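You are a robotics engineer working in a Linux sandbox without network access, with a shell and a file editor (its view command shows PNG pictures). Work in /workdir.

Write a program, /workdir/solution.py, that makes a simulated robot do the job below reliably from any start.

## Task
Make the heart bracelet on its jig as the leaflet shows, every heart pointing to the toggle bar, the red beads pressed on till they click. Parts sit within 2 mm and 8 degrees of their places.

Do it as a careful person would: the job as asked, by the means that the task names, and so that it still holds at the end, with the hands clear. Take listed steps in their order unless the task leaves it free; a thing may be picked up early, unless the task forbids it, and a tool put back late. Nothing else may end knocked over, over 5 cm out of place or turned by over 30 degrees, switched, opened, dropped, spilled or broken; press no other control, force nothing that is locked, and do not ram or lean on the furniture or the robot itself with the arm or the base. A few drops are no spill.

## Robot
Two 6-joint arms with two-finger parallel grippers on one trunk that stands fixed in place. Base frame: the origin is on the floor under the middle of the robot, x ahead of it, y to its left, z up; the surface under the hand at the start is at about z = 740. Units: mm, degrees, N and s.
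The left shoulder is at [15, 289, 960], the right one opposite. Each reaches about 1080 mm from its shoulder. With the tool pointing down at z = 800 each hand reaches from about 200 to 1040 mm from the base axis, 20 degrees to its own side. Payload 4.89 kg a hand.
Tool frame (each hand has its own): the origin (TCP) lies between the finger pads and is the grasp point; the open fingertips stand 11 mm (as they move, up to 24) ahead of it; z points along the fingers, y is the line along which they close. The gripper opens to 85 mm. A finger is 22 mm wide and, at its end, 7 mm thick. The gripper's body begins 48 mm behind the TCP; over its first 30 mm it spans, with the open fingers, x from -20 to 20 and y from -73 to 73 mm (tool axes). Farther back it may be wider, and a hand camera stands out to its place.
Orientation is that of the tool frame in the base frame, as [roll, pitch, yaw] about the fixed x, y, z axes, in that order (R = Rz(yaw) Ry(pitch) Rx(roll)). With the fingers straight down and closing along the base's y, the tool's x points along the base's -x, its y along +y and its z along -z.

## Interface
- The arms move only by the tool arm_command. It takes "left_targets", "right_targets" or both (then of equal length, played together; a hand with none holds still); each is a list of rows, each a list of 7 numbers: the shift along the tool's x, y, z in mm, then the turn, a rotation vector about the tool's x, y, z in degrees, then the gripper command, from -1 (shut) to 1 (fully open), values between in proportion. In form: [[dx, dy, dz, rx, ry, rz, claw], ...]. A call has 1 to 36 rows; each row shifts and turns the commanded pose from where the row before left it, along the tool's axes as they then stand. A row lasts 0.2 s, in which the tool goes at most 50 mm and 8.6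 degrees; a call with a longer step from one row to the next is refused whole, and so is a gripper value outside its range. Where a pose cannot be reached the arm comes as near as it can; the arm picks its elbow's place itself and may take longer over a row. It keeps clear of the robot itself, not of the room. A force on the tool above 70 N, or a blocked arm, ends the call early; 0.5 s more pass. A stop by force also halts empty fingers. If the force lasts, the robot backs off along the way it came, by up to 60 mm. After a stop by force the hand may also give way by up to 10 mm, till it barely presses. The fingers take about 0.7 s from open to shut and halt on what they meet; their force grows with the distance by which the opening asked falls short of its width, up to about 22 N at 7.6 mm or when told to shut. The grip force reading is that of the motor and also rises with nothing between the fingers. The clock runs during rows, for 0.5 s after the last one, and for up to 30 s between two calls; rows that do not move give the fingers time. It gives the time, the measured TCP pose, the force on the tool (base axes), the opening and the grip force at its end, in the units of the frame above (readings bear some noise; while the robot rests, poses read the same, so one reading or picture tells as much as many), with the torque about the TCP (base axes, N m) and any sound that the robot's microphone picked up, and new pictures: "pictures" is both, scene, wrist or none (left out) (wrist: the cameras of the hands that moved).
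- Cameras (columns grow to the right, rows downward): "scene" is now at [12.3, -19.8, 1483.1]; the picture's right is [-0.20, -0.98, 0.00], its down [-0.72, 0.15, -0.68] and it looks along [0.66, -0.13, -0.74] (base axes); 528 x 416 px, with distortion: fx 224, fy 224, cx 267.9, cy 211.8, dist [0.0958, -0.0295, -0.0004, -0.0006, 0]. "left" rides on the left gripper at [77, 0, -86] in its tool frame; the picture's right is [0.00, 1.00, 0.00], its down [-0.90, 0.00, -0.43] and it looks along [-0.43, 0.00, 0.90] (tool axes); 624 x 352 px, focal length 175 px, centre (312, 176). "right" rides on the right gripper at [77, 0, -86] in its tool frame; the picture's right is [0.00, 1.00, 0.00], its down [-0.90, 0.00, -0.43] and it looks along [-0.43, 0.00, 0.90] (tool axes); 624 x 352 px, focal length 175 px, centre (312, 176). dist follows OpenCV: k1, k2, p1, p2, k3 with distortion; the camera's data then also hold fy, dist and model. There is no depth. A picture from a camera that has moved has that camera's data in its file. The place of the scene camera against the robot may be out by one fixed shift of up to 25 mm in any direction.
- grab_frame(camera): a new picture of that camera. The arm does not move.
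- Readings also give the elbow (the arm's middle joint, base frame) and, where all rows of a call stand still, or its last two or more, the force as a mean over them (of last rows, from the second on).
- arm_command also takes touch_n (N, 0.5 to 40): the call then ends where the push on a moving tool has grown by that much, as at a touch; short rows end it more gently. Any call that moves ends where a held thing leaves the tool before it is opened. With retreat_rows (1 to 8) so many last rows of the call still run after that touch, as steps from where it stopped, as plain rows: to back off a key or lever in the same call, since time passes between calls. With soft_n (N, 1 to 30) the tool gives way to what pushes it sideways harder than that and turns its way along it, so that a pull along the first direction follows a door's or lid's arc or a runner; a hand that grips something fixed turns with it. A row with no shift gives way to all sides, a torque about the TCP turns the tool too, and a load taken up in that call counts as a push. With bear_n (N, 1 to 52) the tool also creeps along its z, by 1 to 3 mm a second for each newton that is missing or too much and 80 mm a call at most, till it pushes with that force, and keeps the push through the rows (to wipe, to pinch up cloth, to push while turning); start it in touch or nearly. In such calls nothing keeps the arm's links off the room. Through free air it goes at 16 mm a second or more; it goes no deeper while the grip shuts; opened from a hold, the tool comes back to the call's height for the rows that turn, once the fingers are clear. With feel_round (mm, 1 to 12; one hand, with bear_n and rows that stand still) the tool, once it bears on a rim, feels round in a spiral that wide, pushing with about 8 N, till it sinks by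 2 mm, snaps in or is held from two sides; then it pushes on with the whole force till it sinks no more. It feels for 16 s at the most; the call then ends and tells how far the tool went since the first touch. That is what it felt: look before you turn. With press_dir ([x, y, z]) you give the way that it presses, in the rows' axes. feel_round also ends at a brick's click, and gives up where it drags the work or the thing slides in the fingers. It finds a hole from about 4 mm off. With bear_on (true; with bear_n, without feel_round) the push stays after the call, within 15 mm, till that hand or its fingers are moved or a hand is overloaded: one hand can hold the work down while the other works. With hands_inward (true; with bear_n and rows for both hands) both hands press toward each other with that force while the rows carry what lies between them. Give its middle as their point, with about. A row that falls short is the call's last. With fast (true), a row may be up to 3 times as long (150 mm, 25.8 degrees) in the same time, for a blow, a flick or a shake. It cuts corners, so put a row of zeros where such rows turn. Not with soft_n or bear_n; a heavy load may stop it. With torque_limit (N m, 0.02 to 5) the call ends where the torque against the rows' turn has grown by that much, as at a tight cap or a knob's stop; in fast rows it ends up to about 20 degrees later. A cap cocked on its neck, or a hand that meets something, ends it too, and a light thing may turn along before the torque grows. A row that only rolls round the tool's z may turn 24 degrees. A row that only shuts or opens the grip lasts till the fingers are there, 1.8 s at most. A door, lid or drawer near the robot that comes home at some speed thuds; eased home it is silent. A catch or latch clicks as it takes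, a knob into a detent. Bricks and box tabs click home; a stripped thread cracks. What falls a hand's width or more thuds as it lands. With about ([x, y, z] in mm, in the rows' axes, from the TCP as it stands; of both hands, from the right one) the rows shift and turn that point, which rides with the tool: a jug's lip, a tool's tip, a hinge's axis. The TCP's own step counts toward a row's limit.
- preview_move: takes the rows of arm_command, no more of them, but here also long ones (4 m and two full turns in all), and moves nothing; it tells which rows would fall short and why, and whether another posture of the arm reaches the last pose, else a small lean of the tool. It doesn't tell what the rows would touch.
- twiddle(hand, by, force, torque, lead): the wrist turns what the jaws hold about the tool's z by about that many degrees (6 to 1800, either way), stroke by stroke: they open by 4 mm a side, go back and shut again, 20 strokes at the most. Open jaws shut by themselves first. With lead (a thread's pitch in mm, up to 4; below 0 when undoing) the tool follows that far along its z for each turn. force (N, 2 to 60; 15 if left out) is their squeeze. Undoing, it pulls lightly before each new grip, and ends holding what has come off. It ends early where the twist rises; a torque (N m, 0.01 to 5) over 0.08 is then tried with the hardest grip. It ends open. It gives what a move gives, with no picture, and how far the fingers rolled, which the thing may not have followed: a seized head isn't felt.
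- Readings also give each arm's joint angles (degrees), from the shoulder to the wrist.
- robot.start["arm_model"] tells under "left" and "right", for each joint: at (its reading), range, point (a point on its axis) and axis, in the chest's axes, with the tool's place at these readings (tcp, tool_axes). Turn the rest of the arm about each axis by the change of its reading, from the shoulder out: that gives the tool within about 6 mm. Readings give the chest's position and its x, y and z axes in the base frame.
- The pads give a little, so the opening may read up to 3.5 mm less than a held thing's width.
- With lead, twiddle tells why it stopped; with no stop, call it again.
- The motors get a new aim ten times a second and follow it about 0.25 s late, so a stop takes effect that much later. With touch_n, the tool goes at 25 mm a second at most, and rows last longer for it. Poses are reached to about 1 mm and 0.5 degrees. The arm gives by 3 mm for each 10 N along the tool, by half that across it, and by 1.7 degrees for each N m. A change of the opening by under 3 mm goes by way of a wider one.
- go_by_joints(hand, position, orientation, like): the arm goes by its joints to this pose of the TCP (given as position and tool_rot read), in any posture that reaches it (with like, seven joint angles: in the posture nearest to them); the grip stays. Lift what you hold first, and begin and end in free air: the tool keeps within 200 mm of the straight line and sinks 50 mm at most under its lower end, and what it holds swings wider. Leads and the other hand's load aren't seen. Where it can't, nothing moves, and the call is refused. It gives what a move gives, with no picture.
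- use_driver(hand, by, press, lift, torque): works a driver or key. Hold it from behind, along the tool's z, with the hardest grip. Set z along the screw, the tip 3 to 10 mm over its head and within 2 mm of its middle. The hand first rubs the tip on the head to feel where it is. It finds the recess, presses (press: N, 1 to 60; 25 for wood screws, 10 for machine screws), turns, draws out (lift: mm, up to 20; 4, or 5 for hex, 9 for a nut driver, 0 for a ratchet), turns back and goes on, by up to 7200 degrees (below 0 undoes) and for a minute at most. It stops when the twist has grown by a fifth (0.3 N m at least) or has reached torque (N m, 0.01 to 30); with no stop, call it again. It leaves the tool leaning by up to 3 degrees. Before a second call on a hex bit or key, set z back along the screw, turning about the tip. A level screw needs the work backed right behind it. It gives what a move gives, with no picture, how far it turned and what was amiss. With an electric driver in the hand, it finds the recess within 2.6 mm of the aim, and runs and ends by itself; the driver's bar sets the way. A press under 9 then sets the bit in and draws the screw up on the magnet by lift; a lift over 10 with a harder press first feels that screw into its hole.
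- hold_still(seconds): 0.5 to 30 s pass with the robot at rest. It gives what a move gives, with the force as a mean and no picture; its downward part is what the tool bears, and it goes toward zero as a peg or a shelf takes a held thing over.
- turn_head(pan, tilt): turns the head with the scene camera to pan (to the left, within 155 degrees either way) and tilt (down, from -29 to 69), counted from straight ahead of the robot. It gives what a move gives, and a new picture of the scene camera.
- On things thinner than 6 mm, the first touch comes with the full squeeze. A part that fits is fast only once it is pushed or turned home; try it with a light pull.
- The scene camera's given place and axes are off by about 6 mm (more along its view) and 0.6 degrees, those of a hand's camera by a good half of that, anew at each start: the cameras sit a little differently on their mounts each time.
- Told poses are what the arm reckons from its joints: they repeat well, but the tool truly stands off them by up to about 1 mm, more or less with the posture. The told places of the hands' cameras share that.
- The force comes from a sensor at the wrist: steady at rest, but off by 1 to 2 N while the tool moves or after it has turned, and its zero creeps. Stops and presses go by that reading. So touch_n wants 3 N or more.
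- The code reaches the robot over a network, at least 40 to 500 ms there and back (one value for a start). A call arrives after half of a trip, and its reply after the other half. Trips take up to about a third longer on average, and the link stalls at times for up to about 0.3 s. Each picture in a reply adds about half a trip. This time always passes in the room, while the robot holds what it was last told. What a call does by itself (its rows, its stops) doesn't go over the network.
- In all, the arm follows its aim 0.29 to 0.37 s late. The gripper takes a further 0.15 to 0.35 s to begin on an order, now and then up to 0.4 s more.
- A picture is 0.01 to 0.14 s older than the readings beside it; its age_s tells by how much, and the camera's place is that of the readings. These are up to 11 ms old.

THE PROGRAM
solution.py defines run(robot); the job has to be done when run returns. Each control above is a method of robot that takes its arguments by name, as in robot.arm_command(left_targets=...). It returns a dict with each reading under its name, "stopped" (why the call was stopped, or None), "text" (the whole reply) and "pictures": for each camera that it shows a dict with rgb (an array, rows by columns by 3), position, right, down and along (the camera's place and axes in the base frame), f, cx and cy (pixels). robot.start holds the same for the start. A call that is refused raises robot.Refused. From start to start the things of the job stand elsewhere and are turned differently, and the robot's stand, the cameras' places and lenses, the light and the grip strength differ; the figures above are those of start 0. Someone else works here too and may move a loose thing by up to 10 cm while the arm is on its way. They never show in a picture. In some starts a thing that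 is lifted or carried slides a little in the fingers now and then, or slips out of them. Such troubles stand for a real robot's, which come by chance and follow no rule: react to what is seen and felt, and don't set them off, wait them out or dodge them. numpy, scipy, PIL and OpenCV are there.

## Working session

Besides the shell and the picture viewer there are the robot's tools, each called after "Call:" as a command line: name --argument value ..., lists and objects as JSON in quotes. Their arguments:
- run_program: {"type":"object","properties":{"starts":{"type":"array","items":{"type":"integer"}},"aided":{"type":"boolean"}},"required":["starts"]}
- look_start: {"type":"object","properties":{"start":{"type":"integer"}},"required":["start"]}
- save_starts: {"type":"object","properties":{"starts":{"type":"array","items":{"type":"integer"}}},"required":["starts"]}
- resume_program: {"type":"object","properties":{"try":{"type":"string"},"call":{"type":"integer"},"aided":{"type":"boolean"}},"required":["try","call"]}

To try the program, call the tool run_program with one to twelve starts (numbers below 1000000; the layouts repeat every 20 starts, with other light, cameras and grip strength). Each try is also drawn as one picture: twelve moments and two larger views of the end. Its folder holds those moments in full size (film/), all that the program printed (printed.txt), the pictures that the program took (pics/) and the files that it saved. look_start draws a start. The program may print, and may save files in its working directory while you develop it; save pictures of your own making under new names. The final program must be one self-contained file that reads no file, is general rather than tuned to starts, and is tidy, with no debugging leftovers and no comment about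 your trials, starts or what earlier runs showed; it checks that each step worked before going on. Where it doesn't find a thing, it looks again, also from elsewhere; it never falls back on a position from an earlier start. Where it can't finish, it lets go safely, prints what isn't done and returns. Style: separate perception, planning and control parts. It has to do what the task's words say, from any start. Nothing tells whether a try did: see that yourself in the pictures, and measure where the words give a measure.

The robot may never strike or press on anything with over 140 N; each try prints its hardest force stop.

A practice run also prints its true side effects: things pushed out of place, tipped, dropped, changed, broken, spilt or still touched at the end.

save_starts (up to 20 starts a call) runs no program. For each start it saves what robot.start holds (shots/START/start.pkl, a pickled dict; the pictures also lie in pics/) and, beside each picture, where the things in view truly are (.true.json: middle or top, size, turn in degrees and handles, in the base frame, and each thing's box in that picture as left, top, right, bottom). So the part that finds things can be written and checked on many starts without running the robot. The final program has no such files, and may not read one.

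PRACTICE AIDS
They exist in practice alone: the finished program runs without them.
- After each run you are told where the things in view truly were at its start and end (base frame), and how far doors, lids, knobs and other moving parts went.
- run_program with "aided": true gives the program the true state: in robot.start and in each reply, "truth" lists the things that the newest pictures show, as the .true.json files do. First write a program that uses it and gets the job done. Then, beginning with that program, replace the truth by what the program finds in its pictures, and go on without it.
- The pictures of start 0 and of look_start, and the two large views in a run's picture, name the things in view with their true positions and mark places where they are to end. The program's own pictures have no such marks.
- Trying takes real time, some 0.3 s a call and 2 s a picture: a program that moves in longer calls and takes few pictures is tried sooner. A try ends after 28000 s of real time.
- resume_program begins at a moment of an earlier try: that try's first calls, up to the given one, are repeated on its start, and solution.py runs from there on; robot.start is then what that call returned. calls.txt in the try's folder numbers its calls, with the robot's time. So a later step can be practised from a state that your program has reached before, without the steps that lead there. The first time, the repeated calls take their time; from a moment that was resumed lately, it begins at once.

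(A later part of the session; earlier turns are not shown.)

```bash
cd /workdir; cat src/p1_perception.py
```

```text
# ======================================================================================
# Perception
# ======================================================================================

# Colours as (log red/green, log blue/green), grey being (0, 0).
BOARD_TINT = np.array([-0.13, 0.20])
CLEAR_ROWS = 182            # the gripper never shows above this row of a hand camera's picture
POCKET_SEEN_AT = -1.6       # the height at which a pocket's light floor seems to lie
SEEN_IN_HAND = 0.33         # the least score of a held part; silver mirrors the dark gripper and scores low
ROLLING_WAY = 130.0         # how far beyond the board a bead is looked for
SHINE = 0.5                 # metal shows by its lit upper side, so it seems this much higher than it is
CIRCLE = np.array([turn(UP * angle)[:, 0] for angle in np.linspace(0, 360, 32, endpoint=False)])


def told_pose(picture):
    axes = np.stack([picture[name] for name in ("right", "down", "along")], 1)
    return Pose(picture["position"], Rotation.from_matrix(axes).as_matrix())


class View:
    """A picture with its camera's pose and the colour maps that the finders work on."""

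    def __init__(self, picture, pose):
        self.picture, self.pose = picture, pose
        self.focal = np.array([picture["f"], picture.get("fy", picture["f"])], float)
        self.centre = np.array([picture["cx"], picture["cy"]]) - 0.5
        self.radial = picture.get("dist", (0, 0))[:2]
        self.rgb = picture["rgb"]

    def project(self, points):
        seen = self.pose.local(points)
        flat = seen[..., :2] / np.maximum(seen[..., 2:], 1.0)
        square = np.minimum((flat ** 2).sum(-1, keepdims=True), 3.0)
        return self.centre + self.focal * flat * (1 + self.radial[0] * square + self.radial[1] * square ** 2)

    def rays(self, pixels):
        flat = (pixels - self.centre) / self.focal
        return unit(np.c_[flat, np.ones(len(flat))] @ self.pose.axes.T)

    def shows(self, points, rows=CLEAR_ROWS):
        pixels = self.project(points)
        return ((pixels > 1) & (pixels < (self.rgb.shape[1] - 2, rows))).all(-1)

    def sample(self, image, points):
        pixels = self.project(points)
        return map_coordinates(image, [pixels[..., 1], pixels[..., 0]], order=3, mode="nearest")

    def from_above(self, image, frame, half, step):
        """The image laid out on the xy plane of `frame` (rows along x), and the points that it shows."""
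        x, y = (np.arange(-round(h / step), round(h / step) + 1) * step for h in half)
        points = frame(np.stack([*np.meshgrid(x, y, indexing="ij"), np.zeros((len(x), len(y)))], -1))
        pixels = self.project(points).astype(np.float32)
        return cv2.remap(image, pixels[..., 0], pixels[..., 1], cv2.INTER_LINEAR), points

    @cached_property
    def logs(self):
        return np.log(self.rgb.astype(np.float32) + 8)

    @cached_property
    def cast(self):
        """The colour cast of the picture, judged by the blue of the board."""
        tints = cv2.blur(self.logs[..., ::2] - self.logs[..., 1:2], (7, 7))[:CLEAR_ROWS:3, ::3].reshape(-1, 2)
        low, high = np.percentile(tints[:, 1], (72, 92))
        return np.median(tints[(tints[:, 1] >= low) & (tints[:, 1] <= high)], axis=0) - BOARD_TINT

    @cached_property
    def tint(self):
        return (self.logs[..., ::2] - self.logs[..., 1:2] - self.cast).astype(np.float32)

    @cached_property
    def blue(self):
        return np.clip((self.tint[..., 1] - self.tint[..., 0]) / 0.3, 0, 1)

    @cached_property
    def red(self):
        return np.clip((self.tint[..., 0] - 0.3) / 0.6, 0, 1) * np.clip(self.tint[..., 1] / 0.15 + 2, 0, 1)

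    @cached_property
    def warm(self):
        """Gold and copper."""
        return np.clip((self.tint[..., 0] - self.tint[..., 1] - 0.08) / 0.6, 0, 1) * (1 - self.red)

    @cached_property
    def wire(self):
        """Thin and bright, or warm."""
        disc = cv2.getStructuringElement(cv2.MORPH_ELLIPSE, (9, 9))
        ridge = cv2.morphologyEx(self.logs[..., 0], cv2.MORPH_TOPHAT, disc)
        return np.clip(np.clip(ridge - 0.1, 0, 1) + 0.6 * self.warm, 0, 1) * (1 - self.red)

    @cached_property
    def gold(self):
        """Warm, or so bright that the colour is washed out."""
        return np.maximum(self.warm, np.clip((self.rgb[..., 0].astype(np.float32) - 225) / 25, 0, 1) * (1 - self.red))

    def map_of(self, shape):
        return self.wire if shape.is_link else self.gold if shape is STUD else self.red


def match_turned(image, draw, angles):
    """For each place in the image the best match of a centred pattern, and the angle of that match."""
    best, turned = np.full(image.shape, -1.0), np.zeros(image.shape)
    for angle in angles:
        pattern = draw(angle).astype(np.float32)
        pad = len(pattern) // 2
        match = cv2.matchTemplate(np.pad(image, pad), pattern, cv2.TM_CCOEFF_NORMED)
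        turned[match > best] = angle
        best = np.maximum(best, match)
    return best, turned


def square_grid(reach, step, angle):
    """A square grid round the origin, in the axes of a thing that is turned by `angle`."""
    line = np.arange(-round(reach / step), round(reach / step) + 1) * step
    return np.stack(np.meshgrid(line, line, indexing="ij"), -1) @ turn(UP * angle)[:2, :2]


def find_rectangle(image, points, half, rim, step, angles):
    """The rectangle that stands out most from a rim round it: its pose and the contrast, up to 1."""
    best = (None, 0.0)
    for angle in angles:
        beyond = (np.abs(square_grid(length(half) + 1.5 * rim, step, angle)) - half).max(-1)
        inner, outer = beyond <= 0, (beyond > 0) & (beyond <= rim)
        kernel = (inner / inner.sum() - outer / outer.sum()).astype(np.float32)
        contrast = cv2.filter2D(image, -1, kernel, borderType=cv2.BORDER_CONSTANT)
        if contrast.max() > best[1]:
            best = Pose(points[np.unravel_index(contrast.argmax(), contrast.shape)], yaw=angle), contrast.max()
    return best


def find_board(view):
    """The jig's rough pose from the blue board in the head camera's picture, or None."""
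    blue = cv2.blur(view.logs[..., 2] - view.logs[..., 1], (3, 3))
    blue = np.clip((blue - np.median(blue) - 0.1) / 0.1, 0, 1)
    table = Pose((650, 0, TABLE_HEIGHT + BOARD_Z - TABLE_Z))
    image, points = view.from_above(blue, table, (550, 1000), 10)
    board, contrast = find_rectangle(image, points, BOARD_HALF, 50, 10, range(-90, 90, 5))
    return board @ Pose((*-BOARD_MIDDLE, -BOARD_Z)) if contrast > 0.3 else None


def find_plate(view, near):
    """The jig's pose from its metal plate on the blue board, seen from well above, or None."""
    image, points = view.from_above(view.blue, near @ Pose(UP * PLATE_Z), (200, 300), 2)
    image = np.where(view.shows(points), 0.5 - image, 0).astype(np.float32)
    plate, contrast = find_rectangle(image, points, PLATE_HALF, 14, 2, near.yaw + np.arange(-40, 41, 2))
    return fit_plate(view, plate @ Pose(-UP * PLATE_Z), search=12) if contrast > 0.55 else None


def fit_plate(view, jig, search=4.0):
    """The jig's pose from those upper edges of its plate that face away from the camera, or None."""
    eye = jig.local(view.pose.position)
    spots, outward = [], []
    for axis, sign in product((0, 1), (-1, 1)):
        if sign * eye[axis] < PLATE_HALF[axis]:
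            for along in np.arange(-PLATE_HALF[1 - axis] + 5, PLATE_HALF[1 - axis] - 4, 2.0):
                spots.append((*np.roll((sign * PLATE_HALF[axis], along), axis), PLATE_Z))
                outward.append(sign * np.eye(3)[axis])
    spots, outward = np.array(spots), np.array(outward)
    design = np.c_[outward[:, :2], np.cross(spots, outward)[:, 2] * np.radians(1)]
    metal = view.logs[..., 0] - 0.5 * view.blue
    for reach in (search, 2.5):
        steps = np.arange(-reach, reach, 0.1)
        profiles = view.sample(metal, jig(spots[:, None] + outward[:, None] * steps[:, None]))
        fall = -gaussian_filter1d(profiles, 6, axis=1, order=1, mode="nearest") * 10
        usable = (fall.max(1) > 0.12) & view.shows(jig(spots))
        if usable.sum() < 30:
            return None
        rows, offsets = design[usable], steps[fall.argmax(1)][usable]
        change = np.zeros(3)
        for scale in (3.0, 1.0, 0.3):
            change = least_squares(lambda c: np.r_[rows @ c - offsets, 0.05 * c], change, loss="cauchy", f_scale=scale).x
        jig = jig @ Pose((*change[:2], 0), yaw=change[2])
    agreeing = np.abs(rows @ change - offsets) < 0.5
    return jig if agreeing.sum() >= 30 else None


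def plate_seems_gone(view):
    """Whether the blue board shows where the jig's plate is believed to be."""
    image, points = view.from_above(view.blue, Pose(UP * PLATE_Z), PLATE_HALF - 3, 2)
    blue = image[view.shows(points)] > 0.9
    return blue.sum() > max(40, 0.1 * len(blue))


def steepest_fall(profiles, places, allowed=True):
    """The place at which each profile falls most steeply."""
    fall = -gaussian_filter1d(profiles, 2.5, axis=1, order=1, mode="nearest") * allowed
    weight = np.clip(fall - 0.5 * fall.max(1, keepdims=True), 0, None)
    return (weight * places).sum(1) / (weight.sum(1) + 1e-9)


def find_pocket(view, guess, search):
    """The pixel at the middle of the empty pocket near a point, or None."""
    grey = view.rgb.astype(np.float32).mean(2)
    image, points = view.from_above(grey, Pose(guess), (search + 7, search + 7), 0.25)
    pattern = (length(square_grid(7, 0.25, 0)) < POCKET_RADIUS).astype(np.float32)
    match = cv2.matchTemplate(image, pattern, cv2.TM_CCOEFF_NORMED)
    if match.max() < 0.75:
        return None
    middle = points[tuple(np.array(np.unravel_index(match.argmax(), match.shape)) + len(pattern) // 2)]
    radii = np.arange(POCKET_RADIUS - 2, POCKET_RADIUS + 2, 0.1)
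    cos, sin, _ = CIRCLE.T
    ellipse = np.c_[cos, sin, np.ones(len(CIRCLE)), cos ** 2 - sin ** 2, cos * sin]
    for _ in range(2):
        star = middle + CIRCLE[:, None] * radii[:, None]
        if not view.shows(star, len(grey) - 2).all():
            return None
        rim = steepest_fall(view.sample(grey, star), radii)
        terms = np.linalg.lstsq(ellipse, rim, rcond=None)[0]
        middle = middle + (*terms[:2], 0)
    return view.project(middle) if np.std(ellipse @ terms - rim) < 0.2 else None


def calibrate(views, rough):
    """A hand camera's error, as a pose, and the jig's pose from pictures of the empty pockets, or None.

    The height of `rough` is taken as given.
    """
    pockets = np.array([(0, y, POCKET_SEEN_AT) for y in POCKETS])
    spread = np.array([4, 4, 4, 0.35, 0.35, 0.35, 30, 30, 0.1, 10])

    def unpack(state):
        error = Pose(state[:3], turn(state[3:6]))
        jig = rough @ Pose((*state[6:8], 0), turn((state[8], 0, state[9])))
        return error, jig, [View(view.picture, view.pose @ error) for view in views]

    def misses(state):
        _, jig, corrected = unpack(state)
        seen = [view.project(jig(pockets)) for view in corrected]
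        return np.array([seen[shot][pocket] - pixel for (shot, pocket), pixel in found.items()])

    state, found = np.zeros(10), {}
    for shot in range(len(views)):
        _, jig, corrected = unpack(state)
        for pocket, guess in enumerate(jig(pockets)):
            pixel = find_pocket(corrected[shot], guess, search=13)
            if pixel is not None:
                found[shot, pocket] = pixel
        if found:
            state = least_squares(lambda s: np.r_[misses(s).ravel() / 0.15, s / spread], state, loss="soft_l1").x
    if len(found) < 3 * len(views) or np.median(length(misses(state))) > 0.4:
        return None
    return unpack(state)[:2]


def lit(part):
    """The balls of a part where they seem to be."""
    return part.balls + (0, 0, 0 if part.shape is BEAD else SHINE, 0)


def silhouette(view, balls, margin):
    """The pixels in and round a shape's outline.

    For each: its ray, how far that passes from the shape, the nearest ball and the way from the ray to it.
    """
    middles = view.project(balls[:, :3])
    pad = 1.5 * (balls[:, 3].max() + margin) * view.focal[0] / view.pose.local(balls[0, :3])[2]
    low = np.maximum(middles.min(0) - pad, 0).astype(int)
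    high = np.minimum(middles.max(0) + pad, view.rgb.shape[1::-1]).astype(int)
    pixels = np.stack(np.meshgrid(np.arange(low[0], high[0]), np.arange(low[1], high[1])), -1).reshape(-1, 2)
    rays, centres = view.rays(pixels), balls[:, :3] - view.pose.position
    along = rays @ centres.T
    gaps = np.sqrt(np.maximum((centres ** 2).sum(1) - along ** 2, 1e-9)) - balls[:, 3]
    near = gaps.min(1, initial=np.inf) < margin
    pixels, rays, along, gaps = pixels[near], rays[near], along[near], gaps[near]
    nearest, each = gaps.argmin(1), np.arange(len(gaps))
    across = centres[nearest] - rays * along[each, nearest][:, None]
    return pixels, rays, gaps[each, nearest], balls[nearest, :3], across / (length(across)[:, None] + 1e-9)


FLAT = (10, 10, 0, 0, 0, 30)            # how freely a fit may shift along and turn about x, y, z
UPRIGHT = (10, 10, 10, 0, 0, 30)
FREE = (10, 10, 10, 15, 15, 30)


def fit_part(views, part, freedom, blurs=(1.2, 0.6, 0.0, 0.0), hidden=None):
    """Move a part till its outline lies best on the pictures. Its score tells how well, up to 1.

    `hidden(view, pixels, rays)` marks pixels in which something else may be in the way.
    """
    pose, freedom, score = part.pose, np.array(freedom, float), 0.0
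    for blur in blurs:
        images = [view.map_of(part.shape) for view in views]
        images = [cv2.GaussianBlur(image, (0, 0), blur) for image in images] if blur else images
        for _ in range(3):
            slopes, errors, matches = [], [], []
            for view, image in zip(views, images):
                soft = 0.6 * np.hypot(0.8, blur) * length(pose.position - view.pose.position) / view.focal[0]
                pixels, rays, gaps, balls, ways = silhouette(view, lit(part.placed(pose)), 1.6 + 2 * soft)
                shown = ~hidden(view, pixels, rays) if hidden else pixels[:, 1] < CLEAR_ROWS
                if shown.sum() < 30:
                    continue
                pixels, gaps, balls, ways = pixels[shown], gaps[shown], balls[shown], ways[shown]
                cover, seen = 1 / (1 + np.exp(gaps / soft)), image[pixels[:, 1], pixels[:, 0]]
                gain, floor = np.polyfit(cover, seen, 1)
                matches.append((gain * cover.std() / (seen.std() + 0.02), len(seen)))
                if gain < 0.05:
                    continue
                error = (seen - floor) / gain - cover
                trust = 1 / np.sqrt(1 + (error / 0.35) ** 2)
                motion = np.c_[ways, np.cross(balls - pose.position, ways) * np.radians(1)]
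                slopes.append((-cover * (1 - cover) / soft * trust)[:, None] * motion * freedom)
                errors.append(error * trust)
            if not slopes:
                return replace(part, score=0.0)
            slopes, errors = np.vstack(slopes), np.concatenate(errors)
            step = freedom * np.linalg.solve(slopes.T @ slopes + 2 * np.eye(6), slopes.T @ errors)
            pose = Pose(pose.position + step[:3], turn(step[3:]) @ pose.axes)
            score = np.average([match for match, _ in matches], weights=[count for _, count in matches])
    return replace(part, pose=pose, score=score)


def metal_tint(view, part):
    """The tint of a link's wire, without its glints and freed from the ground that the blur mixes in."""
    pixels, _, gaps, _, _ = silhouette(view, lit(part), 2.5)
    rgb = view.rgb[pixels[:, 1], pixels[:, 0]].astype(float)
    wire = rgb[(gaps < -0.2) & (rgb[:, 0] < 250)]
    if len(wire) < 10:
        return np.zeros(2)
    own, around = np.median(wire[wire[:, 0] >= np.median(wire[:, 0])], axis=0), np.median(rgb[gaps > 1.2], axis=0)
    logs = np.log(np.maximum(own + 0.25 * (own - around), 0) + 8)
    return logs[::2] - logs[1] - view.cast


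def colour_of(views, part):
    if part.shape is not HEART:
        return "red" if part.shape is BEAD else "gold"
    redness, blueness = np.mean([metal_tint(view, part) for view in views], axis=0)
    return "silver" if redness - blueness < 0.19 else "copper" if redness > -0.7 * blueness else "gold"


def on_ground(view, point, shape):
    """Where a part that is seen in line with a point would rest on the kit."""
    eye = view.pose.position
    for level in (0.0, PLATE_Z, HOLDER_Z, BOARD_Z, TABLE_Z):
        spot = eye + (point - eye) * (level + shape.rest - eye[2]) / (point[2] - eye[2])
        if ground(spot) >= level:
            return spot


@cache
def pattern_of(shape, angle):
    grid = square_grid(shape.extent + 3, 1.0, angle)
    gaps = (length(grid[..., None, :] - shape.balls[:, :2]) - shape.balls[:, 3]).min(-1)
    return 1 / (1 + np.exp(gaps / 0.7))


def hunches(view, shape, middle, half):
    """Poses at which a picture looks somewhat like a shape, in a level window round a point."""
    image, points = view.from_above(view.map_of(shape), Pose(middle), half, 1.0)
    beyond = (np.abs(points[..., :2] - BOARD_MIDDLE) - BOARD_HALF).max(-1)
    image = image * view.shows(points) * (beyond < (ROLLING_WAY if shape is BEAD else 5)) * (ground(points, 8) < 50)
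    grain = 0.08 * (np.indices(image.shape).sum(0) % 2)                 # keeps blank ground from matching
    angles = range(0, 360, 8) if shape.is_link else [0]
    match, angle = match_turned((image + grain).astype(np.float32), partial(pattern_of, shape), angles)
    peaks = map(tuple, np.argwhere((match > 0.4) & (match == cv2.dilate(match, np.ones((9, 9))))))
    peaks = sorted(peaks, key=lambda peak: -match[peak])[:10 if shape.is_link else 25]
    return [Pose(on_ground(view, points[peak], shape), yaw=angle[peak]) for peak in peaks]


def explains(view, part, other):
    """Whether a part covers most of another in the picture, so that the other is but a piece of it."""
    if other.shape is BEAD and part.shape is not BEAD:
        return False
    if part.shape.is_link and other.shape.is_link and length(part.pose.position - other.pose.position) < 11:
        return True
    own, others = view.project(part.balls[:, :3]), view.project(other.balls[:, :3])
    return np.mean(length(others[:, None] - own).min(1) < (3.5 if other.shape.is_link else 6.0)) > 0.65


def stances(part):
    """Other ways in which a part may rest at about the same place."""
    yaws = range(0, 360, 45)
    if part.shape is STUD:
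        foot = Pose((*part.pose((0, 0, 2))[:2], part.bottom))
        poses = [foot @ Pose(UP * STUD.rest)] + [foot @ Pose(yaw=yaw) @ FALLEN_STUD for yaw in yaws]
    else:
        poses = [Pose(part.pose.position, turn(turn(UP * yaw)[:, 0] * 25) @ part.pose.axes) for yaw in yaws]
    return [part.placed(pose) for pose in poses]


def spot_parts(view, middle, half, seated):
    """The loose parts that one picture shows in a window round a point of the board."""
    def is_new(part):
        return not any(explains(view, other, part) for other in seated + found)

    levels = [HOLDER_Z - 3] + [0.0] * bool((np.abs(middle[:2]) < np.add(half, PLATE_HALF)).all())
    found = []
    for shapes in ((HEART,), (BAR, RING), (BEAD,), (STUD,)):
        guesses = [Part(shape, "", pose) for shape, level in product(shapes, levels)
                   for pose in hunches(view, shape, (*middle[:2], level), half)]
        fits = [fit_part([view], guess, FLAT, blurs=(1.2, 0.5)) for guess in guesses
                if is_new(guess)]
        fits += [fit_part([view], guess, FLAT, blurs=(1.2, 0.5)) for fit in fits
                 if fit.shape is STUD and 0.4 < fit.score < 0.8 for guess in stances(fit)[1:]]
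        for part in sorted(fits, key=lambda fit: -fit.score):
            if part.score > (0.5 if part.shape is HEART else 0.57 if part.tilt < 1 else 0.68) and is_new(part):
                found.append(replace(part, colour=colour_of([view], part)))
    return found


def outline_misses(view, middle, stances):
    """For each of several ways to turn a bead, how far its outline would be from the one in the picture."""
    sight = unit(middle - view.pose.position)
    across = unit(np.cross(sight, (0, 1, 0)))
    spokes = CIRCLE @ np.array([across, np.cross(sight, across), sight])
    radii = np.arange(3, 9, 0.1)
    red, blue = (view.sample(view.rgb[..., channel].astype(float), middle + spokes[:, None] * radii[:, None])
                 for channel in (0, 2))
    redness = red - blue * (red[:, -10:].mean(1) / (blue[:, -10:].mean(1) + 1))[:, None]
    rim = steepest_fall(redness, radii, radii > 4.2)
    size_and_place, facing = CIRCLE + UP, CIRCLE @ CIRCLE.T
    misses = []
    for axes in stances:
        support = (BEAD_OUTLINE[:, :3] @ axes.T @ spokes.T + BEAD_OUTLINE[:, 3:]).max(0)
        miss = rim - (support / np.maximum(facing, 0.3)).min(1)
        misses.append(np.abs(miss - size_and_place @ np.linalg.lstsq(size_and_place, miss, rcond=None)[0]).mean())
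    return np.array(misses)


def bead_stance(views, bead):
    """A bead as it rests: upright, upside down with its dark hole showing, or on its side."""
    middle = bead.pose.position
    inner, outer = (np.mean([np.median(view.sample(view.rgb[..., 0].astype(float), middle + UP * 4.5 + CIRCLE * radius))
                             for view in views]) for radius in (0.8, 3.6))
    if inner < 0.7 * outer:
        return bead.placed(Pose(middle, turn((180, 0, 0))))
    stances = [np.eye(3)] + [turn(UP * yaw) @ turn((0, 90, 0)) for yaw in range(0, 360, 6)]
    misses = sum(outline_misses(view, middle, stances) for view in views)
    on_side = ground(middle) < 0 and misses[0] > 1.15 * misses.min()
    return bead.placed(Pose(middle + UP, stances[misses.argmin()])) if on_side else bead


def examine(views, guess):
    """A part's pose in space from pictures taken side by side; set level if it rests on a level."""
    def refit(pose, freedom, **options):
        return fit_part(views, guess.placed(pose), freedom, **options)

    start = refit(guess.pose, UPRIGHT, blurs=(2.0, 1.2))
    free = refit(start.pose, FREE)
    if free.score < (0.7 if guess.shape.is_link else 0.85):
        tries = [refit(stance.pose, FREE, blurs=(1.2, 0.6)) for stance in stances(start)]
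        other = refit(max(tries, key=lambda fit: fit.score).pose, FREE, blurs=(0.6, 0.0))
        free = other if other.score > free.score + 0.02 else free
    if free.pose.tilt > (6 if guess.shape.is_link else 11) and guess.shape is not BEAD:
        return free
    level = refit(Pose(free.pose.position, yaw=free.pose.yaw), UPRIGHT, blurs=(0.0,))
    x, y, z = level.pose.position
    floors = [ground((x, y)), ground((x, y), margin=guess.shape.extent / 2)]
    if guess.shape is STUD and floors[0] in (0, HOLDER_Z):
        floors.append(floors[0] - POCKET_DEPTH)
    elif guess.shape is not STUD and floors[0] >= 0:
        floors += [0, 2 * WIRE, 4 * WIRE]
    rest = min(np.add(floors, guess.shape.rest), key=lambda height: abs(height - z))
    if abs(rest - z) < 2.2:
        level = refit(Pose((x, y, rest), level.pose.axes), FLAT, blurs=(0.0,))
    return bead_stance(views, level) if guess.shape is BEAD and level.score else level


def fit_held(view, part, tool, opening):
    """The pose of a level part between the fingers, at the height at which it is believed to be."""
    def behind_fingers(view, pixels, rays):
        reach = (part.pose.position[2] - view.pose.position[2]) / rays[:, 2:]
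        return np.abs(tool.local(view.pose.position + rays * reach)[:, 1]) > opening / 2 - 0.3

    fit = fit_part([view], part, FLAT, hidden=behind_fingers)
    slides = [tool.axes[:, 0] * LEVEL * way for way in (-8, -4, 4, 8) if fit.score < SEEN_IN_HAND]
    fits = [fit_part([view], part.placed(part.pose.shifted(slide)), FLAT, hidden=behind_fingers) for slide in slides]
    return max([fit, *fits], key=lambda fit: fit.score)


def jig_error(view, seated):
    """Where the jig is in its own supposed frame, from its empty pockets and the seated parts, or None."""
    pairs = []
    for part in uncovered(seated):
        if view.shows(part.pose.position):
            fit = fit_part([view], part, FLAT)
            pairs += [(part.pose.position, fit.pose.position)] * bool(fit.score > 0.55)
    for y in POCKETS[sum(part.shape is STUD for part in seated):]:
        pocket = np.array([0, y, POCKET_SEEN_AT])
        pixel = find_pocket(view, pocket, search=4)
        if pixel is not None:
            ray = view.rays(pixel[None])[0]
            pairs.append((pocket, view.pose.position + ray * (pocket[2] - view.pose.position[2]) / ray[2]))
    if len(pairs) < 3:
        return None
    supposed, seen = np.array(pairs).transpose(1, 0, 2)

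    def misses(state):
        return (Pose((*state[:2], 0), yaw=state[2])(supposed) - seen)[:, :2].ravel()

    state = least_squares(misses, np.zeros(3), loss="cauchy", f_scale=0.4).x
    return Pose((*state[:2], 0), yaw=state[2]) if np.median(np.abs(misses(state))) < 0.5 else None


def uncovered(seated):
    """The seated parts without the studs that have something on them."""
    covers = [part.pose((x, 0, 0)) for part in seated for x in part.shape.eyelets]
    return [part for part in seated if part.shape is not STUD
            or all(length((cover - part.pose.position)[:2]) > 5 for cover in covers)]
```

```bash
cd /workdir; cat src/p2_planning.py
```

```text
# ======================================================================================
# Planning (in the jig's frame)
# ======================================================================================

PAD_HALF, FINGER_THICKNESS, FULL_OPENING = 11.0, 7.5, 85.0
TRAVEL_Z = 21.0                 # the fingertips travel at this height, over everything on the board
EYE_Z = 136.0                   # the camera's height for a close look
SURVEY_Z = 175.0                # and for a search
SURVEY_HALF = (85.0, 135.0)     # the window that one picture of a search covers
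NEAR_LANE, FAR_LANE = -95.0, 78.0   # strips of bare board along which parts are carried
POST_TOP = 11.0
BEVEL = 2.3                     # the pads grip only from so far behind the fingertips
LEANS = (0, 12, -12, 25, -25, 38, -40, 46, -55)         # on its side, the hand's camera allows no more than 46
RELEASE_LEANS = (*LEANS, -62)


def tool_axes(yaw, lean=0.0):
    """Fingers down and closing along y at yaw 0; a lean above 0 points them away from the camera's side."""
    return turn(UP * yaw) @ turn((0, -lean, 0)) @ np.diag([-1.0, 1.0, -1.0])


def yaw_and_lean(tool):
    closing, along = tool.axes[:, 1], tool.axes[:, 2]
    yaw = np.degrees(np.arctan2(-closing[0], closing[1]))
    return np.array([yaw, np.degrees(np.arctan2(along @ turn(UP * yaw)[:, 0], -along[2]))])


def between(start, end, share):
    """A tool pose on the way from one to another; yaw and lean change evenly."""
    angles = yaw_and_lean(start)
    swing = tool_axes(*angles + share * (yaw_and_lean(end) - angles)) @ tool_axes(*angles).T
    return Pose(start.position + share * (end.position - start.position), swing @ start.axes)


def tip_ahead(opening):
    """How far the fingertips stand ahead of the TCP."""
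    return np.sqrt(57.5 ** 2 - (opening / 2 - 5.5) ** 2) - 33.5


def raised(tool, height=TRAVEL_Z, held=None):
    """The tool moved straight up or down till its fingertips, and a part held in its frame, just clear a height."""
    lowest = tool([(x, 0, tip_ahead(11)) for x in (-PAD_HALF, PAD_HALF)])[:, 2].min()
    if held:
        lowest = min(lowest, held.placed(tool @ held.pose).bottom)
    return tool.shifted(UP * (height - lowest))


class Reach:
    """Tells from the arm's model which tool poses (base frame) it reaches with its elbow still bent."""

    def __init__(self, start, side):
        model = start["arm_model"][side]
        points, axes = np.array(model["point"]), np.array(model["axis"])

        def off_axis(point, joint):
            return length(np.cross(point - points[joint], axes[joint]))

        self.shoulder = np.array(start["chest position"]) + points[0] @ np.array(start["chest axes"])
        self.span = off_axis(points[3], 1) + off_axis(points[4], 3) - 16
        self.wrist = off_axis(points[6], 4) ** 2 - off_axis(points[6], 5) ** 2
        self.wrist = np.sqrt(max(self.wrist, 0))
        self.hand = off_axis(np.array(model["tcp"]), 5)

    def spare(self, tool):
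        """How much farther the arm could stretch; below 0 if the pose is out of its reach."""
        out = tool((0, 0, -self.hand)) - self.shoulder
        forearm_end = out - self.wrist * unit(np.cross(tool.axes[:, 2], np.cross(UP, out)))
        yaw, bearing = yaw_and_lean(tool)[0], np.degrees(np.arctan2(out[1], out[0]))
        if max(abs(yaw), abs(yaw - bearing)) > 160 or self.shoulder[2] + forearm_end[2] < TABLE_HEIGHT + 100:
            return -1.0
        return self.span - length(forearm_end)


def grid_of(*lines):
    return np.array(list(product(*lines)), float)


@cache
def hand_points(width, opening):
    """Points (tool frame) on the hand while its fingers go from one opening to the other."""
    tip, back = tip_ahead(width), opening / 2 + FINGER_THICKNESS
    sweep = np.linspace(width / 2, back, 7)
    half = np.vstack([grid_of(np.linspace(-PAD_HALF, PAD_HALF, 12), sweep, [tip]),
                      grid_of([-PAD_HALF, PAD_HALF], sweep, tip - np.array([5, 10, 20, 35])),
                      grid_of([-13, 0, 13], back + np.array([4, 8, 12]), [tip - 17, tip - 35]),
                      grid_of([-20, 20], range(0, 74, 18), [-48, -78]),
                      grid_of([-50, 50], [0, 25, 50], [-110, -160, -210, -290]),
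                      grid_of([60, 100], [0, 25], [-70])])
    return np.vstack([half, half * (1, -1, 1)])


def clearance(tool, width, opening, others):
    """How high the hand stands over the kit and the other parts, at its closest."""
    points = tool(hand_points(round(width, 1), round(opening, 1)))
    gap = (points[:, 2] - ground(points, margin=0.7)).min()
    points = points[points[:, 2] < TRAVEL_Z + 10]
    for part in others:
        near = points[np.abs(points - part.pose.position)[:, :2].max(1) < part.shape.extent + 2]
        if len(near):
            balls = part.balls
            over = length(near[:, None, :2] - balls[:, :2]) < balls[:, 3] + 1.2
            gap = np.where(over, near[:, 2:] - balls[:, 2] - balls[:, 3] - 0.5, np.inf).min(initial=gap)
    return gap


@dataclass(eq=False)
class Grip:
    tool: Pose
    width: float                # of the part between the pads
    opening: float              # of the fingers on their way in and out
    bite: float                 # how far the fingertips reach past the contacts
    overlap: float              # and how far the pads' sides do
    skew: float                 # how far the two contacts are from lying opposite, as a slope
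    on_floor: bool              # whether the fingertips must come down on the ground first

    def resembles(self, other):
        return (np.abs(yaw_and_lean(self.tool) - yaw_and_lean(other.tool)) < (20, 10)).all()


def is_upright(part):
    return part.tilt < 1


def grips_on(part, yaw, lean, offsets, gaps, others, skews=(0.0, 0.35)):
    """The grips at a yaw and lean, with the part `offsets` off the pads' middle and `gaps` spare on each side."""
    balls, axes = part.balls, tool_axes(yaw, lean)
    if part.shape is STUD and part.tilt < 50:
        balls = balls[np.isin(STUD.balls[:, 2], (7, 8, 9))]
    local = balls[:, :3] @ axes
    sides = [sign * local[:, 1] + balls[:, 3] for sign in (1, -1)]
    contacts = np.array([local[side > side.max() - 0.15].mean(0) for side in sides])
    width = sides[0].max() + sides[1].max()
    skew = length((contacts[0] - contacts[1])[::2]) / width
    depth = contacts[:, 2].max() + (3.4 if part.shape is BEAD else 3.8) - tip_ahead(width)
    for gap, offset in product(gaps, offsets) if skews[0] <= skew < skews[1] else ():
        tool = Pose(axes @ (contacts[:, 0].mean() - offset, (sides[0].max() - sides[1].max()) / 2, depth), axes)
        room = clearance(tool, width, width + 2 * gap, others)
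        tool = tool.shifted(UP * max(0.0, -room))
        across, _, along = tool.local(contacts @ axes.T).T
        bite, overlap = tip_ahead(width) - along.max(), PAD_HALF - np.abs(across).max()
        if bite > BEVEL and overlap > -1.4:
            yield Grip(tool, width, width + 2 * gap, bite, overlap, skew, room < 0.8)


def tool_at_goal(part, goal, tool):
    """Where the tool must be for the part that it holds to be at its goal."""
    if part.shape.is_link:
        return goal.pose @ part.pose.inverse() @ tool
    return tool.shifted(goal.pose.position - part.pose.position)


def by_nearness(arms, point):
    return sorted(arms, key=lambda arm: length(arm.jig(point) - arm.reach.shoulder))


def plan_direct(part, goal, arms, others, failed):
    """An arm and a grip with which the part can go straight to its goal, or None."""
    if not is_upright(part) or ground(part.pose.position, margin=part.shape.extent / 2) >= 0:
        return None
    if part.shape.is_link:
        yaws = sorted([wrap(part.pose.yaw), wrap(part.pose.yaw + 180)], key=abs)
    else:
        yaws = sorted(range(-90, 91, 15), key=abs)
    offsets = {STUD: (6, 0, -6, 8, -8), BEAD: (3, 0, -3, 7, -7)}.get(part.shape, (0, 4, -4, 7, -7))
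    for lean, gap, arm, yaw in product((0, 8, -8, 15, -15), (4.5, 2.5), by_nearness(arms, part.pose.position), yaws):
        if not arm.reaches(Pose(part.pose.position + UP * 22, tool_axes(yaw, lean)), margin=-15):
            continue
        for grip in grips_on(part, yaw, lean, offsets, [gap], others):
            at_goal = tool_at_goal(part, goal, grip.tool)
            if (grip.skew < 0.1 and grip.bite > 3 and grip.overlap > 2.5 and sum(map(grip.resembles, failed)) < 2
                    and all(arm.reaches(pose) for tool in (grip.tool, at_goal) for pose in (tool, raised(tool)))
                    and clearance(at_goal, grip.width, grip.opening, others) > 0.3):
                return arm, grip
    return None


def in_hand(part, tool):
    return part.placed(tool.inverse() @ part.pose)


def leaned(held, lean):
    """A held part with the tool at the origin, at yaw 0 and a lean."""
    return held.placed(Pose(axes=tool_axes(0, lean)) @ held.pose)


def landing_doubt(held, lean):
    """How doubtful it is that a held part comes to stand upright when the hand leans, touches the ground and opens."""
    part, hand = leaned(held, lean), Pose(axes=tool_axes(0, lean))
    fall = max(0.0, part.bottom + raised(hand, 0).position[2])
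    goal = 90 * (held.shape is BEAD and part.tilt > 50)          # an upturned bead is laid on its side first
    miss, safe = abs(part.tilt - goal), {STUD: 48, BEAD: 32}.get(held.shape, 10)
    return goal / 30 + max(miss - safe, 0) / 8 + miss / 100 + fall / 8


def plan_any_grip(part, arms, others, failed, skews=(0.0, 0.35)):
    """An arm and the surest grip with which an awkwardly lying part can be set down better, or None.

    A link that lies flat is too low for the pads, except for their corners when the hand leans far.
    """
    def grip_doubt(grip):
        yaw, lean = yaw_and_lean(grip.tool)
        return (12 * grip.skew - min(grip.bite, 3.5) - min(grip.overlap, 3) / 2 - (grip.opening - grip.width) / 10
                + abs(yaw) / 300 + abs(lean) / 150 + 3 * sum(map(grip.resembles, failed)))

    def doubt(grip):
        return grip_doubt(grip) + min(landing_doubt(in_hand(part, grip.tool), lean) for lean in RELEASE_LEANS)

    step = 4 if part.shape.is_link or 10 < part.tilt < 170 else 15
    offsets = np.array([0, 5, -5, 8.5, -8.5, 10.5])
    grips = [grip for lean, yaw in product(LEANS, range(-150, 151, step))
             for grip in grips_on(part, yaw, lean, offsets * (np.sign(lean) or 1), (4.5, 2), others, skews)
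             if grip.overlap > 1.5 or abs(lean) > 45]
    options = ((arm, grip) for grip, arm in product(sorted(grips, key=doubt), by_nearness(arms, part.pose.position))
               if arm.reaches(grip.tool) and arm.reaches(raised(grip.tool)))
    best, least = None, np.inf
    for arm, grip in islice(options, 30):
        if doubt(grip) < least:
            total = grip_doubt(grip) + plan_put_down(arm, grip.tool, in_hand(part, grip.tool), grip.width, others)[0]
            best, least = ((arm, grip), total) if total < least - 0.2 else (best, least)
    return best if best or skews[0] else plan_any_grip(part, arms, others, failed, skews=(skews[1], 1.0))


def plan_put_down(arm, tool, held, width, others):
    """How to set a held part down where it is easy to grip: upright, and a link on a free stand.

    Returns a measure of what falls short of that, and the tool's poses on the way.
    """
    yaw, lean = yaw_and_lean(tool)
    options = []
    for new_lean in {*RELEASE_LEANS, round(lean)}:
        part, doubt = leaned(held, new_lean), landing_doubt(held, new_lean)
        places = [((NEAR_LANE, y, BOARD_Z), new_yaw, doubt + 2.0 * part.shape.is_link)
                  for y, new_yaw in product((0, 45, -45, 90, -90), (90, -90, 0))]
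        if part.shape.is_link and part.tilt < 10:
            places += [((x, y, HOLDER_Z), wrap(facing - part.pose.yaw), part.tilt / 10)
                       for (x, y), facing in product(HEART_STANDS, (0, 180))]
        for spot, new_yaw, drawback in places:
            room = min([26] + [length((other.pose.position - spot)[:2]) - other.shape.extent for other in others])
            end = Pose(spot - turn(UP * new_yaw) @ (*part.pose.position[:2], part.bottom), tool_axes(new_yaw, new_lean))
            effort = abs(new_lean - lean) / 400 + abs(new_yaw - yaw) / 600 + length(end.position - tool.position) / 1500
            options.append((drawback + 26 - room + effort, end))
    for drawback, end in sorted(options, key=lambda option: option[0]):
        route = [raised(pose, TRAVEL_Z + 4, held) for pose in (tool, end)]
        on_the_way = (between(*route, share) for share in (0.25, 0.5, 0.75, 1))
        if arm.reaches(end) and all(arm.reaches(pose) and clearance(pose, 0, 40, []) > 5 for pose in on_the_way):
            fall = max(0.0, -clearance(end, width, width + 12, others))
            if fall < 15:
                return drawback, [*route, end.shifted(UP * fall)]
    return 100.0, [raised(tool), raised(tool).shifted(-UP * 9)]


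def carry_route(arm, part, start, end):
    """Tool poses at travel height from beside a part to beside its goal, along a strip of bare board."""
    for lane in (FAR_LANE, NEAR_LANE):
        route = [raised(Pose((lane, *tool.position[1:]), tool.axes)) for tool in (start, end)]
        if lane == NEAR_LANE or part.shape.is_link and start.position[0] > 10 and all(map(arm.reaches, route)):
            return route


def viewpoint(arm, point, eye_z, aside=0.0):
    """A tool pose from which the arm's camera has a clear view of a point, or None."""
    for lean in (0, 10, 20, 30):
        back = (eye_z - point[2]) * np.tan(np.radians(7 + lean))
        axes = tool_axes(0, lean)
        tool = Pose((point[0] - back, point[1] + aside, eye_z) - axes @ arm.mount.position, axes)
        if arm.reaches(tool) and clearance(tool, 0, FULL_OPENING, []) > 10:
            return tool
    return None


def calibration_poses(arm):
    """Tool poses that show the pockets from three sides, drawn in where the arm is too short."""
    inward = unit(arm.jig.local(arm.reach.shoulder) * LEVEL)
    for yaw, ahead in ((0, 60), (0, 0), (90, 0), (90, 50), (-90, 50), (-90, 0)):
        tool = Pose(turn(UP * yaw) @ (ahead, 0, 43), tool_axes(yaw))
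        yield from [pose for pose in (tool.shifted(inward * way) for way in range(0, 90, 10))
                    if arm.reaches(pose, margin=5)][:1]


def search_points(part):
    """The middles of windows that cover all places where a part may be, the nearest to its last place first."""
    near, points = part.pose.position, grid_of((-15, -80, 85), (0, -250, 250, -125, 125, -330, 330), [HOLDER_Z])
    if part.shape is BEAD:
        points = [*points, *grid_of([-200], range(-440, 441, 220), [TABLE_Z]), *grid_of([-60, 80], [-440, 440], [TABLE_Z])]
    return [np.r_[near[:2], HOLDER_Z]] + sorted(points, key=lambda point: length((point - near)[:2] * (1.5, 1)))


def will_do(part, goal):
    """Whether a part is of the kind that a step needs. Only hearts come in several colours."""
    return part.shape is goal.shape and (part.colour == goal.colour or goal.shape is not HEART)


def pins(part):
    """The points at which a part meets the line of a stud."""
    return part.pose([(x, 0, 0) for x in part.shape.eyelets or (0,)])


def drift(part, before):
    """How far the holes of a part are, seen from above, from where they were."""
    return length((pins(part) - pins(before)) * LEVEL).max()


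def is_buried(goal, seated):
    """Whether a seated part has another on top of it."""
    return any(length((pins(other)[:, None] - pins(goal)) * LEVEL).min() < 5
               for other in seated if other.pose.position[2] > goal.pose.position[2] + 1)


def sits_at(part, goal):
    """Whether a part is at its goal, with room to spare within the job's tolerance."""
    shift = part.pose.position - goal.pose.position
    askew = abs(wrap(part.pose.yaw - goal.pose.yaw)) if part.shape.is_link else 0
    return is_upright(part) and length(shift[:2]) < 1.6 and abs(shift[2]) < 3 and askew < 6.5
```

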